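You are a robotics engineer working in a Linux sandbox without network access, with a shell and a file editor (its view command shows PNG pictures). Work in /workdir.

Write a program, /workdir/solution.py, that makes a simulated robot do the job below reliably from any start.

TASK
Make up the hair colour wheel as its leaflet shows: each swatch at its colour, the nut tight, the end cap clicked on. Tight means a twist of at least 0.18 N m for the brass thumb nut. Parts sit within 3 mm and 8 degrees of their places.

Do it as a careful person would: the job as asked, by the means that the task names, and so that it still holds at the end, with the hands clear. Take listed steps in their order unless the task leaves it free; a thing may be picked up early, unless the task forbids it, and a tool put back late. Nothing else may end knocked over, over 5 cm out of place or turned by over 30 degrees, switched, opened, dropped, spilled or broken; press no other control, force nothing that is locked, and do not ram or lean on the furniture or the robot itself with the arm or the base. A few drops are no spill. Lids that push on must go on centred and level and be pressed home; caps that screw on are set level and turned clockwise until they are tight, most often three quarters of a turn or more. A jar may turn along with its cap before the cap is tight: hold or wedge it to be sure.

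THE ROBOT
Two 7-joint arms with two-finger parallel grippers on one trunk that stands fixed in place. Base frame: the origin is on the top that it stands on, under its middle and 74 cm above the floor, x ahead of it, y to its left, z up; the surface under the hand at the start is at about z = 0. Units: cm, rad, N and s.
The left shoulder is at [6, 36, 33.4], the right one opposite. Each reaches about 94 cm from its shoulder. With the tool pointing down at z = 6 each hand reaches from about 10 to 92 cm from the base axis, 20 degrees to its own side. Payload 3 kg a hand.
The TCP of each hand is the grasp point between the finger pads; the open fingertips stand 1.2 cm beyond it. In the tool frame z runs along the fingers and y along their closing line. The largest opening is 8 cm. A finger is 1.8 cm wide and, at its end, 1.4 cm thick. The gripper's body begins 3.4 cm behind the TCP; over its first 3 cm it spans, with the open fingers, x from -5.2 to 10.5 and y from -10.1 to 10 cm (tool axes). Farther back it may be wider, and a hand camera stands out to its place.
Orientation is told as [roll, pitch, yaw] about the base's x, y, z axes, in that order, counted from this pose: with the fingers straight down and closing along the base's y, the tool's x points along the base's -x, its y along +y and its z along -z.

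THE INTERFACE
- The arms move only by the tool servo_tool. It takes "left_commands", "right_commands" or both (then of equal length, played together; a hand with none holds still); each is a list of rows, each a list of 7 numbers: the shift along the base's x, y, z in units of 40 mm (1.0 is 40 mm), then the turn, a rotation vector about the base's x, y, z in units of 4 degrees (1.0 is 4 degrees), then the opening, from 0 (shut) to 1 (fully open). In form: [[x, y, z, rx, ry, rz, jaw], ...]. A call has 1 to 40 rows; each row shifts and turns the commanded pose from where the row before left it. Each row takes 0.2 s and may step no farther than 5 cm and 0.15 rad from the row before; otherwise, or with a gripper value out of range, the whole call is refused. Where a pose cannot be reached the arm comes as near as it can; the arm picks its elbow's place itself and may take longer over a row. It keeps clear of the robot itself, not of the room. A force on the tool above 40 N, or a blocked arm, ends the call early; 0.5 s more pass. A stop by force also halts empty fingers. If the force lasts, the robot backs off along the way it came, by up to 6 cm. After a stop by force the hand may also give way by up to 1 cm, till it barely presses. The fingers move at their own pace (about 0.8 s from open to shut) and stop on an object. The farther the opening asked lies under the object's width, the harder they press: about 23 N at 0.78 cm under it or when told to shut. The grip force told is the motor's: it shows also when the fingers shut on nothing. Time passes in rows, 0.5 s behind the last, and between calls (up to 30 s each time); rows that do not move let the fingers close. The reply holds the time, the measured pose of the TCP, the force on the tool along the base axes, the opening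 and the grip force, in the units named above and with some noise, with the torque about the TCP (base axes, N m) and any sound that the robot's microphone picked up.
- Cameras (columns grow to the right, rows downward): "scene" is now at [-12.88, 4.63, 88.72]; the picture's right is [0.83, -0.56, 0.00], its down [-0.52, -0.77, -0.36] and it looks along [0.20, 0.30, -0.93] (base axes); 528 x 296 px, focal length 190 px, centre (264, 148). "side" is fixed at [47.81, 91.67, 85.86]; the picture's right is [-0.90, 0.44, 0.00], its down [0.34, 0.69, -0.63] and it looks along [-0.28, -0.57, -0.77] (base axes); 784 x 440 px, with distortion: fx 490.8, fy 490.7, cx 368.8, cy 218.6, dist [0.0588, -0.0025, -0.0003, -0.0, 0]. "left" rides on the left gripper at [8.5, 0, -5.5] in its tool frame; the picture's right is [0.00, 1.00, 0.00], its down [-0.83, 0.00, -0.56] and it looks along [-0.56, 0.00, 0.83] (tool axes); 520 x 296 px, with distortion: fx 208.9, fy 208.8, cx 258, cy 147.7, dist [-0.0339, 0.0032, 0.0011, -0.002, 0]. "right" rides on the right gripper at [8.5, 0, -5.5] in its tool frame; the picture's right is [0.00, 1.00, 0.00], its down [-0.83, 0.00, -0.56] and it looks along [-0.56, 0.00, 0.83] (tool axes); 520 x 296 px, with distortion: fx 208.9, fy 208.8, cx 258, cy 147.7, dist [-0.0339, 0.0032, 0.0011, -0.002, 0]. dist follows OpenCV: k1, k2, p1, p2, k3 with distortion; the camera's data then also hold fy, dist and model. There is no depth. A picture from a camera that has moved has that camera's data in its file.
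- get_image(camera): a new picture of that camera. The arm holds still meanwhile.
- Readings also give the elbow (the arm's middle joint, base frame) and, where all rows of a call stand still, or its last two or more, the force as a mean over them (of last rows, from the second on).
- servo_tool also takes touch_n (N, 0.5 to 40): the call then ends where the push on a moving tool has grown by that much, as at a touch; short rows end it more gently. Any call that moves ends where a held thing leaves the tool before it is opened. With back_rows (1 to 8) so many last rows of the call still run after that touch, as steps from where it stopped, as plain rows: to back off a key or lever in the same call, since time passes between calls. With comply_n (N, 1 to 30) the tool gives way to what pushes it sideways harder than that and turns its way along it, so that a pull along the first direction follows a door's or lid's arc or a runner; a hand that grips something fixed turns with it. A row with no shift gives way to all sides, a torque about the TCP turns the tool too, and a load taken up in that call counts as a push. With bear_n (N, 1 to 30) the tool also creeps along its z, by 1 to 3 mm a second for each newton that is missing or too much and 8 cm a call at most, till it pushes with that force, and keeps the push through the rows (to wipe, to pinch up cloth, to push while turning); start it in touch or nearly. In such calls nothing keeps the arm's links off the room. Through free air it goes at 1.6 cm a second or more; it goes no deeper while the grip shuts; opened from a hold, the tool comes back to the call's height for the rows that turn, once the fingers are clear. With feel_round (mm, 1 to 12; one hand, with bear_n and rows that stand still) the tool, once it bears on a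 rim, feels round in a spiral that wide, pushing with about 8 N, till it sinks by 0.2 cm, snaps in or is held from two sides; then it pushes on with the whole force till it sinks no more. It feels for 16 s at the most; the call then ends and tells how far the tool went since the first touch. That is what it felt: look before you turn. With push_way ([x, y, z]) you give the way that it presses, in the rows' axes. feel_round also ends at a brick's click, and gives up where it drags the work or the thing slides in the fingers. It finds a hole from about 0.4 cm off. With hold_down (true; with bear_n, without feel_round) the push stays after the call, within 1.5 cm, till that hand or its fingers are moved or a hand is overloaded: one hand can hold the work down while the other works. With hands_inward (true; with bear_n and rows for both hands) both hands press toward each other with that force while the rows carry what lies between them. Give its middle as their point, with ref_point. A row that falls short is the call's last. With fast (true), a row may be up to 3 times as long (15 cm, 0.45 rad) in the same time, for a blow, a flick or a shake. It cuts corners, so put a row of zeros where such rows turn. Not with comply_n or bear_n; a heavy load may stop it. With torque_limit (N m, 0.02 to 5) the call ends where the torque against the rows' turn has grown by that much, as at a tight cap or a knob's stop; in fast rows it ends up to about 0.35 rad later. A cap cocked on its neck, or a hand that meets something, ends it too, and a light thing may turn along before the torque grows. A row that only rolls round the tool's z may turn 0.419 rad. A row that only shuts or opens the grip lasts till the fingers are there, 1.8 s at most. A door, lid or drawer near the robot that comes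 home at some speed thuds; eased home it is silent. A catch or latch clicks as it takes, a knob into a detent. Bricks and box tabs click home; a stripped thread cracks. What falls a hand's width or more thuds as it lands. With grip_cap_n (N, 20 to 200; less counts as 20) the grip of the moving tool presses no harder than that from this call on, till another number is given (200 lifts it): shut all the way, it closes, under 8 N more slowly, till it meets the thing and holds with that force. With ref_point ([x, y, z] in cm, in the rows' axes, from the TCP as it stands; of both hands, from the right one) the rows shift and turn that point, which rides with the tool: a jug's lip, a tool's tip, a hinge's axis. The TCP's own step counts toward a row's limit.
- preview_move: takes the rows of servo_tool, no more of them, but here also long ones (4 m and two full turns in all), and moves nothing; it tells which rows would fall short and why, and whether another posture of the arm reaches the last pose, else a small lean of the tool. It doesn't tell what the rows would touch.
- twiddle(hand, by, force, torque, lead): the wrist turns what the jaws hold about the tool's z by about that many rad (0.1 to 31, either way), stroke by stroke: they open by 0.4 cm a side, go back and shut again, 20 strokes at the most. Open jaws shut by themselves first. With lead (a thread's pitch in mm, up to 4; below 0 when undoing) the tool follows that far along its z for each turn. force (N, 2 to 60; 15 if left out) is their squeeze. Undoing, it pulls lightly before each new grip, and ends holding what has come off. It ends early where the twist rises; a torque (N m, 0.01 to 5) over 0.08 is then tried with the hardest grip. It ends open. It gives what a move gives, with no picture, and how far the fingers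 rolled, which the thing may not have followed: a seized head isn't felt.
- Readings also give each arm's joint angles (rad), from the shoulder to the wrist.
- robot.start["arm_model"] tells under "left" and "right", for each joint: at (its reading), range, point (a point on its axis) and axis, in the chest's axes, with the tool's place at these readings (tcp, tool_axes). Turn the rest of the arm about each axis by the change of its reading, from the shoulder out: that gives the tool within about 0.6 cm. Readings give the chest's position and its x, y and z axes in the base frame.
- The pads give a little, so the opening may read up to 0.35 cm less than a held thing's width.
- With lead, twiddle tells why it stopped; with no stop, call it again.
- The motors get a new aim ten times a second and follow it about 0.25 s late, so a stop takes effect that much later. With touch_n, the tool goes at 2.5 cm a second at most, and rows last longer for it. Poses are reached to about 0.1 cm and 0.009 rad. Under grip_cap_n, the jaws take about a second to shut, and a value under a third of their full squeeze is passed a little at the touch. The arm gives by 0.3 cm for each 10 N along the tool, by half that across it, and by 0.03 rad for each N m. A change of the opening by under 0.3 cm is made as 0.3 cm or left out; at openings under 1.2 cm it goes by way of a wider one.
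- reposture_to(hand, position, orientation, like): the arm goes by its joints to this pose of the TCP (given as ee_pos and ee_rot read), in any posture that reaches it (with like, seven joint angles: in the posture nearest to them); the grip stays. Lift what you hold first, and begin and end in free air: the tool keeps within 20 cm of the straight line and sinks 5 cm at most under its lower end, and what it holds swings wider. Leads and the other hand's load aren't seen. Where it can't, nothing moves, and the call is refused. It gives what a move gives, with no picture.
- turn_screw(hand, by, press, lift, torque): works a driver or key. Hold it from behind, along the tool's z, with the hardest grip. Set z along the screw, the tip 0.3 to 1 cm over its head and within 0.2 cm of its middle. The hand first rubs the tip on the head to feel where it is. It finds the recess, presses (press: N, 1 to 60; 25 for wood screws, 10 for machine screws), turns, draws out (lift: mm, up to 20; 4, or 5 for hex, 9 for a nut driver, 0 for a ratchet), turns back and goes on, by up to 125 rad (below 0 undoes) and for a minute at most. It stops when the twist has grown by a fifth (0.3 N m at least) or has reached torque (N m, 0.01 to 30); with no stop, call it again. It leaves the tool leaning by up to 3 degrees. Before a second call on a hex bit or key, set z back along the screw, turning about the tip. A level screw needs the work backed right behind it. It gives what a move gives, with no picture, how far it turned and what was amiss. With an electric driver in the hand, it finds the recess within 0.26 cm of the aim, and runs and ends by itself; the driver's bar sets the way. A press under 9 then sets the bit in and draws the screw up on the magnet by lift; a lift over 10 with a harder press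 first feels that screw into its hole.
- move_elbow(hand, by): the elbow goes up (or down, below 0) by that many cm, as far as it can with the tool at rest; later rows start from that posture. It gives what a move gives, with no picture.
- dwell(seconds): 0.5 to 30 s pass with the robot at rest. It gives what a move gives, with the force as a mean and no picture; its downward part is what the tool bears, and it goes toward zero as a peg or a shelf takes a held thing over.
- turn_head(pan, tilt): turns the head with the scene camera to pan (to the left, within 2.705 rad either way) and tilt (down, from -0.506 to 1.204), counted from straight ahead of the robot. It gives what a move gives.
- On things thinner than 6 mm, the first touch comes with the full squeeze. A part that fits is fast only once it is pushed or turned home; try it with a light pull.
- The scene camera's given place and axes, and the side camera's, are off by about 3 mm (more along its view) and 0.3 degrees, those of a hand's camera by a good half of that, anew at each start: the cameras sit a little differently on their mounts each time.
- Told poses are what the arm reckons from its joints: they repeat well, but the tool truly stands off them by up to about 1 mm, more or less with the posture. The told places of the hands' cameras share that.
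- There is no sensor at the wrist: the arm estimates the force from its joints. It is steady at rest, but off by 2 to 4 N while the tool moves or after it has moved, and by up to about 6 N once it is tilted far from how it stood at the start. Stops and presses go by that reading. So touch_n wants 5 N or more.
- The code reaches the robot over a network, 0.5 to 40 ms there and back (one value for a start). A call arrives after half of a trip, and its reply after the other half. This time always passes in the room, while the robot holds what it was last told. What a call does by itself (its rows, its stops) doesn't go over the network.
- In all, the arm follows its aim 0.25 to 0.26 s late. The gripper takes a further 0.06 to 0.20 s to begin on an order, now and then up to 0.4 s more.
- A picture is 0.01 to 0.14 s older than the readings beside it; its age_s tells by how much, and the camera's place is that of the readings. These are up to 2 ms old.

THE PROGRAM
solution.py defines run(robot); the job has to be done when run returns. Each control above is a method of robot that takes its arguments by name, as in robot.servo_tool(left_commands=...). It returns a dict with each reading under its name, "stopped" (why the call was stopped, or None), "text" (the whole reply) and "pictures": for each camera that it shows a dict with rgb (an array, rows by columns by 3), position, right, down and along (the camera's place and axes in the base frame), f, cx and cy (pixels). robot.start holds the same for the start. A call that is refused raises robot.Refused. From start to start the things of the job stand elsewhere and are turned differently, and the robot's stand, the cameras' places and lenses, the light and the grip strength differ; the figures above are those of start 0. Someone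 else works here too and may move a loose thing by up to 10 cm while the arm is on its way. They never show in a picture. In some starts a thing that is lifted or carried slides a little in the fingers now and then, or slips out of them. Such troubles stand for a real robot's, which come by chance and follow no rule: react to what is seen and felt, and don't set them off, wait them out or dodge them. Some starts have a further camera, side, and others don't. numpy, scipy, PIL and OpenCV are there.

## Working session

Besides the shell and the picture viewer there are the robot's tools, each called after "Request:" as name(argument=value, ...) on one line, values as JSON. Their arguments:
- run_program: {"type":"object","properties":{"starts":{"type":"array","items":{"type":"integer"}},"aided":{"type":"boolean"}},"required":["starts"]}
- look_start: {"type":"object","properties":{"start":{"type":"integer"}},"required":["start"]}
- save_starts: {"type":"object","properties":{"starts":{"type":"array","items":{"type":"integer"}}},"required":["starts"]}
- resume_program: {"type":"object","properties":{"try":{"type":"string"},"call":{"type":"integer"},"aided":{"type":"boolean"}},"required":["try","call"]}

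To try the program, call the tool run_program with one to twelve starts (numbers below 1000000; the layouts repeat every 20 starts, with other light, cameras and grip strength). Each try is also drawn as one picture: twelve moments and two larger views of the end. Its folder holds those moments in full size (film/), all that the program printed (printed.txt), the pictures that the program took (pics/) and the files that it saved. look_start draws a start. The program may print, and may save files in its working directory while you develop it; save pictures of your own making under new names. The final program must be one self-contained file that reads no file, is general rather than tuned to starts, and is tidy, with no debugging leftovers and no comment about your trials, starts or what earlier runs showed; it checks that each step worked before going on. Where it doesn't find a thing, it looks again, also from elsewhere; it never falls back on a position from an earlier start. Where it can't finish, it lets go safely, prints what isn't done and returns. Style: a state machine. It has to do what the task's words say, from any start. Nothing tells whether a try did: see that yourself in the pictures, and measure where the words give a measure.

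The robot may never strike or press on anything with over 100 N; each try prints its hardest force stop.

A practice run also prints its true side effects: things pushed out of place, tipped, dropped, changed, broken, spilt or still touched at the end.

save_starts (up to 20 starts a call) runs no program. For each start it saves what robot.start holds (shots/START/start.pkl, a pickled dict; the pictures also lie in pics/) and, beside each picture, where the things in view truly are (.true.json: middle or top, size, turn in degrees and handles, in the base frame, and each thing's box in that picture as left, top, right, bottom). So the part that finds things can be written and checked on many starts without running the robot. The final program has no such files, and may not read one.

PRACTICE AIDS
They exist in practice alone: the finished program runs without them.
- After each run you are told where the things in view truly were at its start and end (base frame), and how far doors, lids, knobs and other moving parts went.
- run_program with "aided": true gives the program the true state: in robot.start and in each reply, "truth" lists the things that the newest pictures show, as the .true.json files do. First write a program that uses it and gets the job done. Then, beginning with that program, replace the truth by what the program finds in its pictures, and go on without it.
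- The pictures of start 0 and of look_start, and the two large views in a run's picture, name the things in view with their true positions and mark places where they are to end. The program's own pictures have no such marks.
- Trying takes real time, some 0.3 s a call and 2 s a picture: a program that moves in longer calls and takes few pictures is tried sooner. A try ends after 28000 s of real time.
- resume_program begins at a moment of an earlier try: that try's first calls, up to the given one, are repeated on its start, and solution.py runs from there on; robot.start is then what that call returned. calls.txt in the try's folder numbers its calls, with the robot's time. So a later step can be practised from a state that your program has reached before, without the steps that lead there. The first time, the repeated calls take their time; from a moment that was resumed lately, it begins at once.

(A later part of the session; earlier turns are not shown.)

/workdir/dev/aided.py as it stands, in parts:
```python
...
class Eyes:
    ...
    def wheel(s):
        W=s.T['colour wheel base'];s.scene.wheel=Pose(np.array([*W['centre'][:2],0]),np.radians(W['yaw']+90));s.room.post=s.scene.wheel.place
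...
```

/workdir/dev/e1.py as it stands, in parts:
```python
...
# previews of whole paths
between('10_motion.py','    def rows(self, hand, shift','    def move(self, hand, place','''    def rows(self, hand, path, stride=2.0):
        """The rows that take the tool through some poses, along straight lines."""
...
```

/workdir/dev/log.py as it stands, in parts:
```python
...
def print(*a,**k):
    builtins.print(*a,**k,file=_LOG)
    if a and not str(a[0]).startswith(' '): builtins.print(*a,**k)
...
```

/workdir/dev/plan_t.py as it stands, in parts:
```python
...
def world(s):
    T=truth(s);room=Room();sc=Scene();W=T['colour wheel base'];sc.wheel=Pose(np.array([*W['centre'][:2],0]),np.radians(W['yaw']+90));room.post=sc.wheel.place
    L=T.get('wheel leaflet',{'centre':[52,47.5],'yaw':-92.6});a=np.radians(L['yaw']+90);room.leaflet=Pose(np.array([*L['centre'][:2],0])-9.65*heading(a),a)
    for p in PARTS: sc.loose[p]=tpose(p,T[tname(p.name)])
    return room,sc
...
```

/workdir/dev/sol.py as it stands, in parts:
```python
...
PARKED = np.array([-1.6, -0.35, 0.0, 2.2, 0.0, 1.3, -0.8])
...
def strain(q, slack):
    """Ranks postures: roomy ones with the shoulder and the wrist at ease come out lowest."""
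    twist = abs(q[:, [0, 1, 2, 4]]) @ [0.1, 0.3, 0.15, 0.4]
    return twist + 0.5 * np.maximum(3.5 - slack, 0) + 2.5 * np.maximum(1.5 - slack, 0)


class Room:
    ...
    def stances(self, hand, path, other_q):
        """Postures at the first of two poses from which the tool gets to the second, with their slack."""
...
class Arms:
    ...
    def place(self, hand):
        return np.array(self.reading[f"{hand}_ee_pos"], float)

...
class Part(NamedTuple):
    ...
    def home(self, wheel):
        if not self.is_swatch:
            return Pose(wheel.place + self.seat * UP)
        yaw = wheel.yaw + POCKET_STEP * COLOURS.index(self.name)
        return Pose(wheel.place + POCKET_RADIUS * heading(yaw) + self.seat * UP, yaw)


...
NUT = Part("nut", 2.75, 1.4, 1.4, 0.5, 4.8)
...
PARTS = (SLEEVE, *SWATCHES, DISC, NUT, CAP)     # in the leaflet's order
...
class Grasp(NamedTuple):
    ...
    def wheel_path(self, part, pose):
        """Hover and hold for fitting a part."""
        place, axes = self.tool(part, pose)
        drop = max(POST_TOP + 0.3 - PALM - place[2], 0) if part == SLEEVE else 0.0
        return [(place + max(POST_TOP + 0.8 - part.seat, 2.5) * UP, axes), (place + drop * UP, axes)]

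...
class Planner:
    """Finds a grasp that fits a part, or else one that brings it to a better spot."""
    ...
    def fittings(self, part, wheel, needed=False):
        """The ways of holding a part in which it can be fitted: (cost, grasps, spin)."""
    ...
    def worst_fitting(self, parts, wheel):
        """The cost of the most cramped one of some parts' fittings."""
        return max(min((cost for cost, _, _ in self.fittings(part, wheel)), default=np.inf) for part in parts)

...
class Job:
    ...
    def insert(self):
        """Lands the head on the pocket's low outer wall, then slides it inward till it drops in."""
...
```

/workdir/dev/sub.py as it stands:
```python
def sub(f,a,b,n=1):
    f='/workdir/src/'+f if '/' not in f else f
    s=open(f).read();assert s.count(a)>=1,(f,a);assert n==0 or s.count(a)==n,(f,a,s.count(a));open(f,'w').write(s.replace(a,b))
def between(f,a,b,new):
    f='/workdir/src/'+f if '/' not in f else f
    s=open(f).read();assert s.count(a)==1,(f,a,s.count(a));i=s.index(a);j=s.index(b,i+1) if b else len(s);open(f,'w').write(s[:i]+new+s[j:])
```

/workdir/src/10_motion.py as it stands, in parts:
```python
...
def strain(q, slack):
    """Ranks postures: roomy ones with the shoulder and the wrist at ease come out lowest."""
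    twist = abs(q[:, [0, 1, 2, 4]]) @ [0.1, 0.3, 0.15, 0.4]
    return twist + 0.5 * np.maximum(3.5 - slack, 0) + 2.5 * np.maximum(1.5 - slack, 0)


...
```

```bash
cd /workdir; grep "^  #2[12] \|^  #3[012] \|^  #4[89] \|^  #50 " runs/046_start201/log.txt | grep -o "^ *#[0-9]* \|q\[[^]]*\]" | paste - - ; for d in runs/042_*; do echo -n "$d "; grep -B1 "twidd" $d/log.txt | head -8 | grep -o "q\[[^]]*\]" | awk 'NR==1||NR==2||NR==4||NR==6' | tr '\n' ' '; echo; done; python3 - <<'EOF'
import sys;sys.path.insert(0,'/workdir/dev')
import os;os.chdir('/workdir/dev')
from plan_t import *
for s in range(20):
    room,sc=world(s);P=Planner(room,sc);out=[]
    for cost,gs,yaw in P.fittings(NUT,sc.wheel):
        g=Grasp(gs[0].hand,yaw);q,sl=room.stances(g.hand,g.wheel_path(NUT,NUT.home(sc.wheel)),PARKED);k=np.argmin(strain(q,sl))
        out.append(f'{g.hand[0]} cost {cost:.1f} slack {sl[k]:.1f} q{q[k].round(1).tolist()}')
    print(s,sc.wheel.place[:2],*out)
EOF
```

```text
  #21 	q[0.5,0.3,-0.7,2.6,-2.5,-0.4,-0.0]
  #22 	q[0.2,0.3,-0.3,2.5,-2.9,-0.3,-2.8]
  #30 	q[-1.2,-0.6,1.5,2.9,1.3,0.7,0.5]
  #31 	q[-1.4,-0.6,1.7,2.9,1.4,0.6,0.4]
  #32 	q[-1.8,-0.0,1.9,3.0,0.3,0.1,-3.6]
  #48 	q[-0.8,0.3,1.0,2.6,2.5,-0.4,0.3]
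  #49 	q[-0.7,0.4,0.8,2.6,2.4,-0.4,0.5]
  #50 	q[-1.0,0.6,1.2,2.7,1.9,-0.6,-2.2]
runs/042_start201 q[0.5,0.3,-0.6,2.6,-2.6,-0.4,-2.1] q[0.4,0.3,-0.6,2.6,-2.6,-0.4,-2.1] q[0.4,0.3,-0.6,2.5,-2.6,-0.4,-2.1] q[0.4,0.3,-0.6,2.5,-2.5,-0.4,-2.2] 
runs/042_start202 q[0.5,0.3,-1.0,2.8,-2.4,-0.3,-2.3] q[0.1,0.2,-0.4,2.7,-2.9,-0.3,-3.2] q[-0.0,0.2,-0.3,2.7,-2.9,-0.3,-3.2] q[-0.0,0.2,-0.3,2.7,-2.9,-0.3,-3.3] 
runs/042_start204 q[0.7,1.1,0.8,1.3,-0.8,1.1,1.2] q[1.0,0.9,0.2,1.4,-0.2,0.9,1.0] q[1.1,0.9,0.2,1.4,-0.2,0.9,1.0] q[1.1,0.9,0.2,1.3,-0.2,0.9,1.0] 
runs/042_start206 q[1.2,0.5,0.1,2.1,-0.1,0.5,-2.2] q[1.3,0.5,-0.0,2.1,0.0,0.5,0.9] q[1.2,0.5,0.1,2.1,-0.0,0.5,0.9] q[1.2,0.5,0.1,2.1,0.0,0.5,0.9] 
runs/042_start209 q[-1.1,-0.2,2.0,2.9,0.9,0.2,1.5] q[-0.7,-0.5,1.8,2.9,1.3,0.5,1.2] q[-0.7,-0.6,1.8,2.9,1.3,0.5,1.3] q[-0.7,-0.6,1.8,2.9,1.4,0.6,1.3] 
runs/042_start210 q[0.9,0.2,0.1,2.6,-0.1,0.3,-3.2] q[0.0,0.4,0.8,2.6,-0.8,0.4,-2.7] q[-0.1,0.4,0.9,2.6,-0.9,0.5,-2.6] q[-0.1,0.4,0.9,2.6,-0.9,0.5,-2.6] 
runs/042_start218 q[0.9,0.2,0.1,2.7,-0.0,0.3,0.6] q[1.1,0.2,-0.2,2.7,0.1,0.2,0.5] q[1.1,0.2,-0.2,2.7,0.1,0.2,0.5] q[1.2,0.2,-0.2,2.7,0.1,0.2,0.5] 
runs/042_start219 q[0.6,1.4,1.2,1.1,-1.2,1.3,-0.8] q[0.8,1.1,0.6,1.2,-0.6,1.0,-1.0] q[0.8,1.1,0.7,1.2,-0.7,1.0,-0.9] q[0.7,1.2,0.9,1.2,-0.9,1.1,-0.9] 
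0 [26.5 29.9] r cost 1.4 slack 1.7 q[1.0, 0.8, 0.3, 1.6, -0.3, 0.8, -2.4] l cost 1.7 slack 2.8 q[-0.7, 0.1, 1.2, 2.8, 2.7, -0.3, 1.5]
1 [34.9 37.2] l cost 1.3 slack 3.5 q[0.6, 0.3, -0.8, 2.5, -2.7, -0.4, -0.9] r cost 1.8 slack 2.2 q[0.7, 1.4, 1.2, 0.9, -1.2, 1.4, -0.2]
2 [25.8 40.8] l cost 2.7 slack 1.4 q[0.9, 0.1, -1.2, 2.8, -2.8, -0.3, -1.0]
3 [27.4 -4.8] r cost 0.1 slack 6.1 q[1.0, 0.0, 0.0, 2.8, -0.0, 0.3, -1.5] l cost 0.2 slack 10.3 q[1.1, 0.2, 0.0, 2.5, -0.0, 0.4, 0.4]
4 [32.  32.8] r cost 0.8 slack 3.5 q[0.7, 1.1, 0.8, 1.3, -0.8, 1.1, -1.2] l cost 1.3 slack 3.5 q[-0.8, 0.3, 1.2, 2.7, 2.4, -0.4, -0.1]
5 [28.5 34. ] l cost 1.4 slack 3.5 q[-1.0, 0.2, 1.3, 2.8, 2.5, -0.4, -0.2] r cost 1.7 slack 2.4 q[0.5, 1.4, 1.2, 1.3, -1.3, 1.3, -1.7]
6 [23.3 18.2] r cost 0.3 slack 5.8 q[1.3, 0.4, 0.0, 2.1, -0.0, 0.6, -2.2] l cost 1.3 slack 3.5 q[-0.3, 0.3, 1.3, 2.7, 2.4, -0.4, -2.5]
7 [31.  25.5] r cost 0.3 slack 4.5 q[1.2, 0.7, 0.0, 1.8, -0.0, 0.7, -1.6] l cost 1.3 slack 3.5 q[-0.5, 0.3, 1.0, 2.6, 2.5, -0.4, -3.4]
8 [27.  -7.5] r cost 0.1 slack 4.2 q[0.9, -0.0, 0.0, 2.9, 0.0, 0.3, -0.8] l cost 0.2 slack 10.2 q[1.1, 0.3, -0.0, 2.5, 0.0, 0.4, -0.3]
9 [ 31.  -14.5] l cost 0.2 slack 6.7 q[1.1, 0.4, 0.0, 2.2, -0.0, 0.5, 1.8] r cost 0.6 slack 3.5 q[-0.6, -0.2, 1.5, 2.9, 0.7, 0.4, -0.2]
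10 [31.  -4.5] r cost 0.1 slack 7.1 q[0.9, 0.1, -0.0, 2.7, 0.0, 0.3, -0.5] l cost 0.2 slack 10.2 q[1.0, 0.2, -0.0, 2.5, 0.0, 0.4, 1.4]
11 [31.  35.5] l cost 1.3 slack 3.5 q[-1.0, 0.3, 1.3, 2.7, 2.4, -0.4, -0.8] r cost 2.0 slack 2.0 q[0.6, 1.4, 1.3, 1.1, -1.3, 1.4, 1.3]
12 [31.  25.5] r cost 0.3 slack 4.5 q[1.2, 0.7, 0.0, 1.8, -0.0, 0.7, -1.6] l cost 1.3 slack 3.5 q[-0.5, 0.3, 1.0, 2.6, 2.5, -0.4, -3.4]
13 [ 34.2 -11.9] r cost 0.1 slack 5.5 q[0.7, 0.0, -0.0, 2.8, 0.0, 0.3, 1.1] l cost 0.2 slack 8.2 q[1.0, 0.4, -0.0, 2.2, 0.0, 0.5, -0.0]
14 [29.3 24.7] r cost 0.3 slack 4.9 q[1.2, 0.6, -0.0, 1.8, 0.0, 0.7, -0.5] l cost 1.3 slack 3.5 q[-0.5, 0.3, 1.2, 2.7, 2.4, -0.4, -1.8]
15 [32.7  4.5] l cost 0.1 slack 8.0 q[0.9, 0.1, 0.0, 2.7, -0.0, 0.3, -2.3] r cost 0.2 slack 8.4 q[1.0, 0.3, -0.0, 2.4, 0.0, 0.4, -0.4]
16 [32.   0.4] l cost 0.1 slack 9.8 q[0.9, 0.2, 0.0, 2.6, -0.0, 0.4, -3.2] r cost 0.2 slack 9.2 q[0.9, 0.2, 0.0, 2.6, -0.0, 0.4, -2.5]
17 [ 24.9 -14.2] l cost 0.2 slack 8.7 q[1.2, 0.4, -0.0, 2.3, 0.0, 0.5, -0.2] r cost 1.3 slack 3.5 q[0.2, 0.3, 0.8, 2.6, 2.7, -0.4, -0.7]
18 [30.7 -3.7] r cost 0.1 slack 8.3 q[0.9, 0.1, 0.0, 2.7, -0.0, 0.3, -1.9] l cost 0.2 slack 10.0 q[1.0, 0.2, 0.0, 2.5, -0.0, 0.4, -1.4]
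19 [33.1 35. ] r cost 1.2 slack 3.4 q[0.6, 1.4, 1.3, 1.1, -1.3, 1.4, -0.8] l cost 1.3 slack 3.5 q[-0.8, 0.3, 1.0, 2.6, 2.5, -0.4, 1.1]
```

```bash
cd /workdir/dev; cat > e5.py <<'EOF'
from sub import *
sub('10_motion.py','''    """Ranks postures: roomy ones with the shoulder and the wrist at ease come out lowest."""
    twist = abs(q[:, [0, 1, 2, 4]]) @ [0.1, 0.3, 0.15, 0.4]
''','''    """Ranks postures: roomy ones with the shoulder, the elbow and the wrist at ease come out lowest."""
    twist = abs(q[:, [0, 1, 2, 4]]) @ [0.1, 0.3, 0.15, 0.4] + 6 * np.maximum(q[:, 3] - 2.7, 0)
''')
EOF
python3 e5.py; ./mk.sh < watch.py; (for g in "4 6 19 0 1 2 3 5 7 8" "9 10 11 12 13 14 15 16 17 18"; do timeout 560 python3 plan_t.py $g > pu_${g%% *}.txt 2>&1 & done; wait); cat pu_4.txt pu_9.txt | cut -c1-300; python3 - <<'EOF'
from plan_t import *
for s in range(20):
    room,sc=world(s);P=Planner(room,sc);out=[]
    for cost,gs,yaw in P.fittings(NUT,sc.wheel):
        g=Grasp(gs[0].hand,yaw);q,sl=room.stances(g.hand,g.wheel_path(NUT,NUT.home(sc.wheel)),PARKED);k=np.argmin(strain(q,sl))
        out.append(f'{g.hand[0]}{cost:.1f}/{q[k][3]:.2f}')
    print(s,*out,'worst %.1f'%P.worst_fitting(PARTS,sc.wheel),end=' | ')
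EOF
```

```text
4 12s F:black/l L0 k-20 s1.4 f8.3 | DRAGF:orange/l L57 k0 s1.3 f3.3
6 22s F:sleeve/l L-23 k0 s1.1 f1.5 | F:red/r L-15 k38 s1.0 f4.4 | DRAGF:orange/l L57 k0 s1.4 f0.8 | F:orange/r L-23 k20 s1.3 f0.3 | F:white/l L-15 k0 s3.6 f4.3 | F:blue/r L45 k20 s1.9 f2.5 | F:nut/l L-23 k0 s1.8 f17.1
19 14s F:sleeve/l L-15 k0 s3.5 f3.7 | DRAGF:grey/r L57 k0 s2.3 f1.9 | F:grey/r L-15 k20 s3.2 f4.1
0 10s F:orange/l L-15 k0 s3.1 f3.7 | F:white/l L0 k0 s5.8 f9.2 | blue/l L-18 s3.3,0.5 f3.2
1 10s F:black/r L-23 k0 s2.0 f4.0 | F:orange/l L-15 k0 s2.3 f3.8 | F:gold/l L-23 k20 s3.1 f5.4
2 6s !!sleeve [28. 86.] neither arm reaches its place on the wheel | F:orange/l L45 k-38 s2.5 f3.3 | orange/l L-18 s4.8,0.2 f3.2 | F:gold/r L-23 k0 s3.3 f5.0 | !!grey [ 3. 21.] neither arm reaches its place on the wheel | cap/l L0 s4.0,0.7 f13.8
3 9s sleeve/l L0 s0.7,10.5 f5.2 | F:black/l L45 k20 s2.8 f2.1 | F:nut/r L-15 k0 s3.2 f21.2
5 7s F:sleeve/l L-30 k0 s1.0 f5.7
7 8s F:disc/l L-23 k0 s3.0 f12.3
8 8s F:cap/r L-23 k0 s3.1 f17.8
9 11s F:sleeve/r L-23 k0 s1.9 f3.7 | F:gold/r L45 k-38 s2.2 f6.4 | F:grey/l L35 k38 s1.1 f1.8
10 13s F:black/l L-23 k38 s2.5 f0.6 | F:red/r L25 k-20 s1.4 f7.3 | F:white/r L-15 k20 s3.2 f2.5 | F:nut/r L-15 k0 s3.8 f26.1
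11 10s F:orange/l L51 k0 s0.9 f1.6 | F:white/l L0 k0 s4.6 f6.6 | F:grey/r L0 k0 s2.9 f4.7
12 8s F:blue/l L-23 k-38 s1.7 f12.2
13 11s F:sleeve/l L-23 k0 s2.7 f1.8 | F:nut/r L-23 k0 s2.6 f27.6
14 10s F:orange/l L-23 k20 s2.1 f5.0 | F:gold/r L-15 k-20 s3.2 f3.7 | F:blue/l L-23 k-20 s1.5 f10.3
15 7s F:nut/l L-30 k0 s0.7 f18.4
16 7s F:sleeve/r L-30 k0 s1.0 f1.5
17 10s F:black/r L-23 k38 s1.1 f0.8 | F:gold/r L-15 k0 s4.2 f2.6 | F:nut/r L-15 k0 s3.5 f21.2
18 13s F:gold/l L45 k-20 s1.2 f2.9 | F:white/r L51 k-38 s0.6 f4.3 | F:blue/r L-15 k-38 s3.6 f1.4 | F:cap/r L-23 k0 s1.7 f9.2
0 r1.4/1.62 l2.2/2.78 worst 4.5 | 1 l1.3/2.55 r1.8/0.87 worst 1.6 | 2 l3.3/2.81 worst inf | 3 l0.2/2.53 r0.7/2.79 worst 0.2 | 4 r0.8/1.32 l1.3/2.67 worst 0.9 | 5 l1.7/2.75 r1.7/1.29 worst 2.0 | 6 r0.3/2.15 l1.3/2.70 worst 0.3 | 7 r0.3/1.75 l1.3/2.63 worst 0.4 | 8 l0.2/2.46 r1.1/2.87 worst 0.2 | 9 l0.2/2.17 r1.8/2.84 worst 0.3 | 10 l0.2/2.48 r0.2/2.72 worst 0.2 | 11 l1.3/2.70 r2.0/1.14 worst 2.0 | 12 r0.3/1.75 l1.3/2.63 worst 0.4 | 13 l0.2/2.20 r0.8/2.82 worst 0.3 | 14 r0.3/1.82 l1.3/2.69 worst 0.4 | 15 l0.1/2.68 r0.2/2.45 worst 0.2 | 16 l0.1/2.59 r0.2/2.57 worst 0.2 | 17 l0.2/2.27 r1.3/2.55 worst 0.3 | 18 r0.1/2.70 l0.2/2.51 worst 0.2 | 19 r1.2/1.12 l1.3/2.63 worst 1.3 | 
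```

```bash
cd /workdir; ls; wc -l src/*.py; cat dev/mk.sh; cat dev/watch.py; cat dev/log.py; cat dev/c.sh
```

```text
a.png
dev
fallback_v1.py
pics
runs
shots
solution.py
src
src_v1
src_v2
src_v3
start0
   11 src/00_head.py
  451 src/10_motion.py
  100 src/20_kit.py
  282 src/30_plan.py
  143 src/40_picture.py
  335 src/45_parts.py
  151 src/50_eyes.py
  476 src/60_job.py
 1949 total
#!/bin/bash
cd /workdir; (cat src/[0-9]*.py; cat dev/log.py; cat) > solution.py; cat src/[0-9]*.py > dev/sol.py
# dev only: the real Eyes, with the truth (if given) used for logging alone
def tname(n): return {'sleeve':'spacer sleeve','disc':'clamp disc','nut':'brass thumb nut','cap':'pink end cap'}.get(n,n+' hair swatch')
def tpose(part,t):
    a=np.radians(t['yaw']+90);p=np.array([*t['centre'][:2],t['foot_top_z'][0]])
    return Pose(p-2.2*heading(a),a) if part.is_swatch else Pose(p)
import inspect as _ins
_Eyes=Eyes
class Eyes(_Eyes):
    T={}
    def look(s,hand,empty=True):
        st=_ins.stack(0);who=st[1].function;n=JOB.part.name if JOB.part else ''
        s.arms.robot.tag={'glance':{'survey':'view'}.get(st[2].function,st[2].function+' '+n),'locate':'hover '+n,'locate_wheel':'wheel '+n,'overview':'over-'+st[2].function+' '+n,'look_round':{'check':'round'}.get(st[2].function,'examine')+' '+n}.get(who,who)
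        r=s.arms.robot.get_image(camera=hand);s.now={t['name']:t for t in r.get('truth') or []};s.T=s.T|s.now
        t=s.now.get(tname(n))
        if t: print('     TRUE',s.arms.robot.tag,t['centre'],t['yaw'],t['tilt'],t['foot_top_z'])
        return s.develop(hand,r['pictures'][hand],empty)
    def err(s,p,q):
        t=s.T.get(tname(p.name))
        if not t: return None
        e=q.carry(p.tipped(np.array([2.2*p.is_swatch,0,p.height/2]),q.roll))-t['centre']
        a=np.degrees(abs(wrap(q.yaw-tpose(p,t).yaw))) if p.is_swatch and t['tilt']<30 else 0
        return np.linalg.norm(e[:2]),e[2],a,abs(t["tilt"]-90*min(q.roll,4-q.roll))>30 and not(p==SLEEVE and t['tilt']>140 and q.roll==0),t['tilt']
    def sort_out(s,S):
        old=dict(s.scene.loose);super().sort_out(S)
        for p,q in s.scene.loose.items():
            e=s.err(p,q)
            if q is not old.get(p) and e and(e[0]>1 or e[2]>15): print('!! missee',s.arms.robot.n,p.name,q.place.round(1),np.round(e,1))
    def confirm(s,P,p,q):
        e=s.err(p,q);f=fitness(P,p,q);m=f'{s.arms.robot.n} {p.name} n{len(P)} r{q.roll} {q.place.round(1)} f{f:.2f}'+(f' e{e[0]:.1f},{e[1]:.1f} t{e[4]}{" WRONG" if e[3] else ""}' if e else '')
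        print('!! see' if f<.27 or e and(e[0]>.5 or e[3] or e[2]>12) else '     SEE',m)
        return super().confirm(P,p,q)
    def locate(s,hand,part):
        g=JOB.plan.grasp;print('     PLAN',part.name,g.hand,np.degrees(g[1:4]).round(),'drag' if g.drags else 'right' if JOB.plan.release else 'fetch' if g.deep else 'direct',JOB.plan.stage and JOB.plan.stage.place.round(1),'room',round(JOB.planner.hand_room(part,s.scene.loose[part],g),2));return super().locate(hand,part)
    def find_on_wheel(s,P,p):
        super().find_on_wheel(P,p);t=s.T.get(tname(p.name));q=s.scene.loose.get(p)
        on=t and np.linalg.norm(t['centre'][:2]-s.scene.wheel.place[:2])<13.5
        if on or q: print('!! onwheel' if not(on and q) or s.err(p,q)[0]>2.5 else '     onwheel',s.arms.robot.n,p.name,t and t['centre'],q and np.round(s.err(p,q) or 0,1))
_sits=sits_at
def sits_at(P,p,home):
    ok=_sits(P,p,home);E=JOB.eyes;W=E.T.get('colour wheel base');t=E.T.get(tname(p.name));q=refine(P,p,home);f=fitness(P,p,q)
    print('     SITS' if p.is_swatch or f>.36 else '!! sits',E.arms.robot.n,p.name,ok,(q.place-home.place).round(2),round(f,2))
    if W and t:
        h=p.home(Pose(np.array([*W['centre'][:2],0]),np.radians(W['yaw']+90)));d=(tpose(p,t).place-h.place)@rot_z(h.yaw)
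        if (abs(d).max()>.25 or 3<t['tilt']<177)==ok: print('!! seat',E.arms.robot.n,p.name,'passed' if ok else 'astray',d.round(2),t['tilt'])
    return ok
def begin(robot):
    global JOB
    robot=Spy(robot)
    for h in HANDS:
        if h not in robot.start.setdefault('pictures',{}): robot.start['pictures'][h]=robot._r.get_image(camera=h)['pictures'][h]
    JOB=Job.__new__(Job);JOB.part=None;JOB.__init__(robot);return JOB
def run(robot):
    t0=time.time();begin(robot).run()
    print('!! real',round(time.time()-t0),'sim',JOB.arms.reading['t'])

import pickle, time, builtins
import threading, os, faulthandler
faulthandler.dump_traceback_later(2400, exit=True)
_LOG=open('log.txt','w',buffering=1)
def print(*a,**k):
    builtins.print(*a,**k,file=_LOG)
    if a and not str(a[0]).startswith(' '): builtins.print(*a,**k)
class Spy:
    """dev only: logs calls and saves pictures"""
    def __init__(s,r): s._r=r; s.start=r.start; s.Refused=r.Refused; s.n=0; s.last=r.start; s.tag=''
    def __getattr__(s,name):
        def f(**kw):
            s.n+=1
            try: r=getattr(s._r,name)(**kw)
            except s.Refused as e: print(f'  #{s.n} {name} REFUSED {e}',{k:np.round(v,2).tolist() for k,v in kw.items() if k in('position','orientation','like')}); raise
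            h=kw.get('hand') or ('left' if 'left_commands' in kw else 'right')
            if name=='get_image':
                pickle.dump((r['pictures'][kw['camera']],{k:v for k,v in s.last.items() if k not in('pictures','arm_model')}|{'truth':r.get('truth'),'tag':s.tag,'hand':kw['camera']}),open(f'p{s.n:04d}.pkl','wb')); print(f'  #{s.n} pic {kw["camera"]} {s.tag}')
            elif name=='preview_move':
                if 'short' in r['text']: print(f'  #{s.n} preview',r['text'])
            else:
                s.last=r
                ex=[l for l in r['text'].split('\n') if not l.startswith(('left_','right_','t:','chest','head','left joints','right joints','stops so far'))]
                o={k:(round(v,2) if isinstance(v,float) else v) for k,v in kw.items() if not k.endswith('commands') and k not in('hand','position','orientation','like')}
                dq=f" dq {np.abs(np.array(r[h+'_joint angles'])-kw['like']).max():.2f}" if 'like' in kw else ''
                print(f"  #{s.n} t{r['t']} {name[:5]} {h[0]} {o or ''} p{r[h+'_ee_pos']} r{r[h+'_ee_rot']} F{r[h+'_force']} T{r[h+'_ft_torque']} g{r[h+'_finger_gap']} q{np.round(r[h+'_joint angles'],1).tolist()}{dq} {' | '.join(ex)}".replace(', ',','))
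            return r
        return f
#!/bin/bash
sed 's/ T\[[^]]*\]//; s/; the commanded pose.*//; s/the force on the tool changed by as much as was asked/TOUCH/; s/ (left hand)//; s/ (right hand)//; s/stopped in row/row/; s/{.touch_n.: 7.0}/tn/; s/np.float64//g; s/the force on the tool passed its limit at/LIMIT/' | { if [ -z "$1" ]; then sed 's/ q\[[^]]*\]//'; else cat; fi; } | cut -c1-${2:-200}
```

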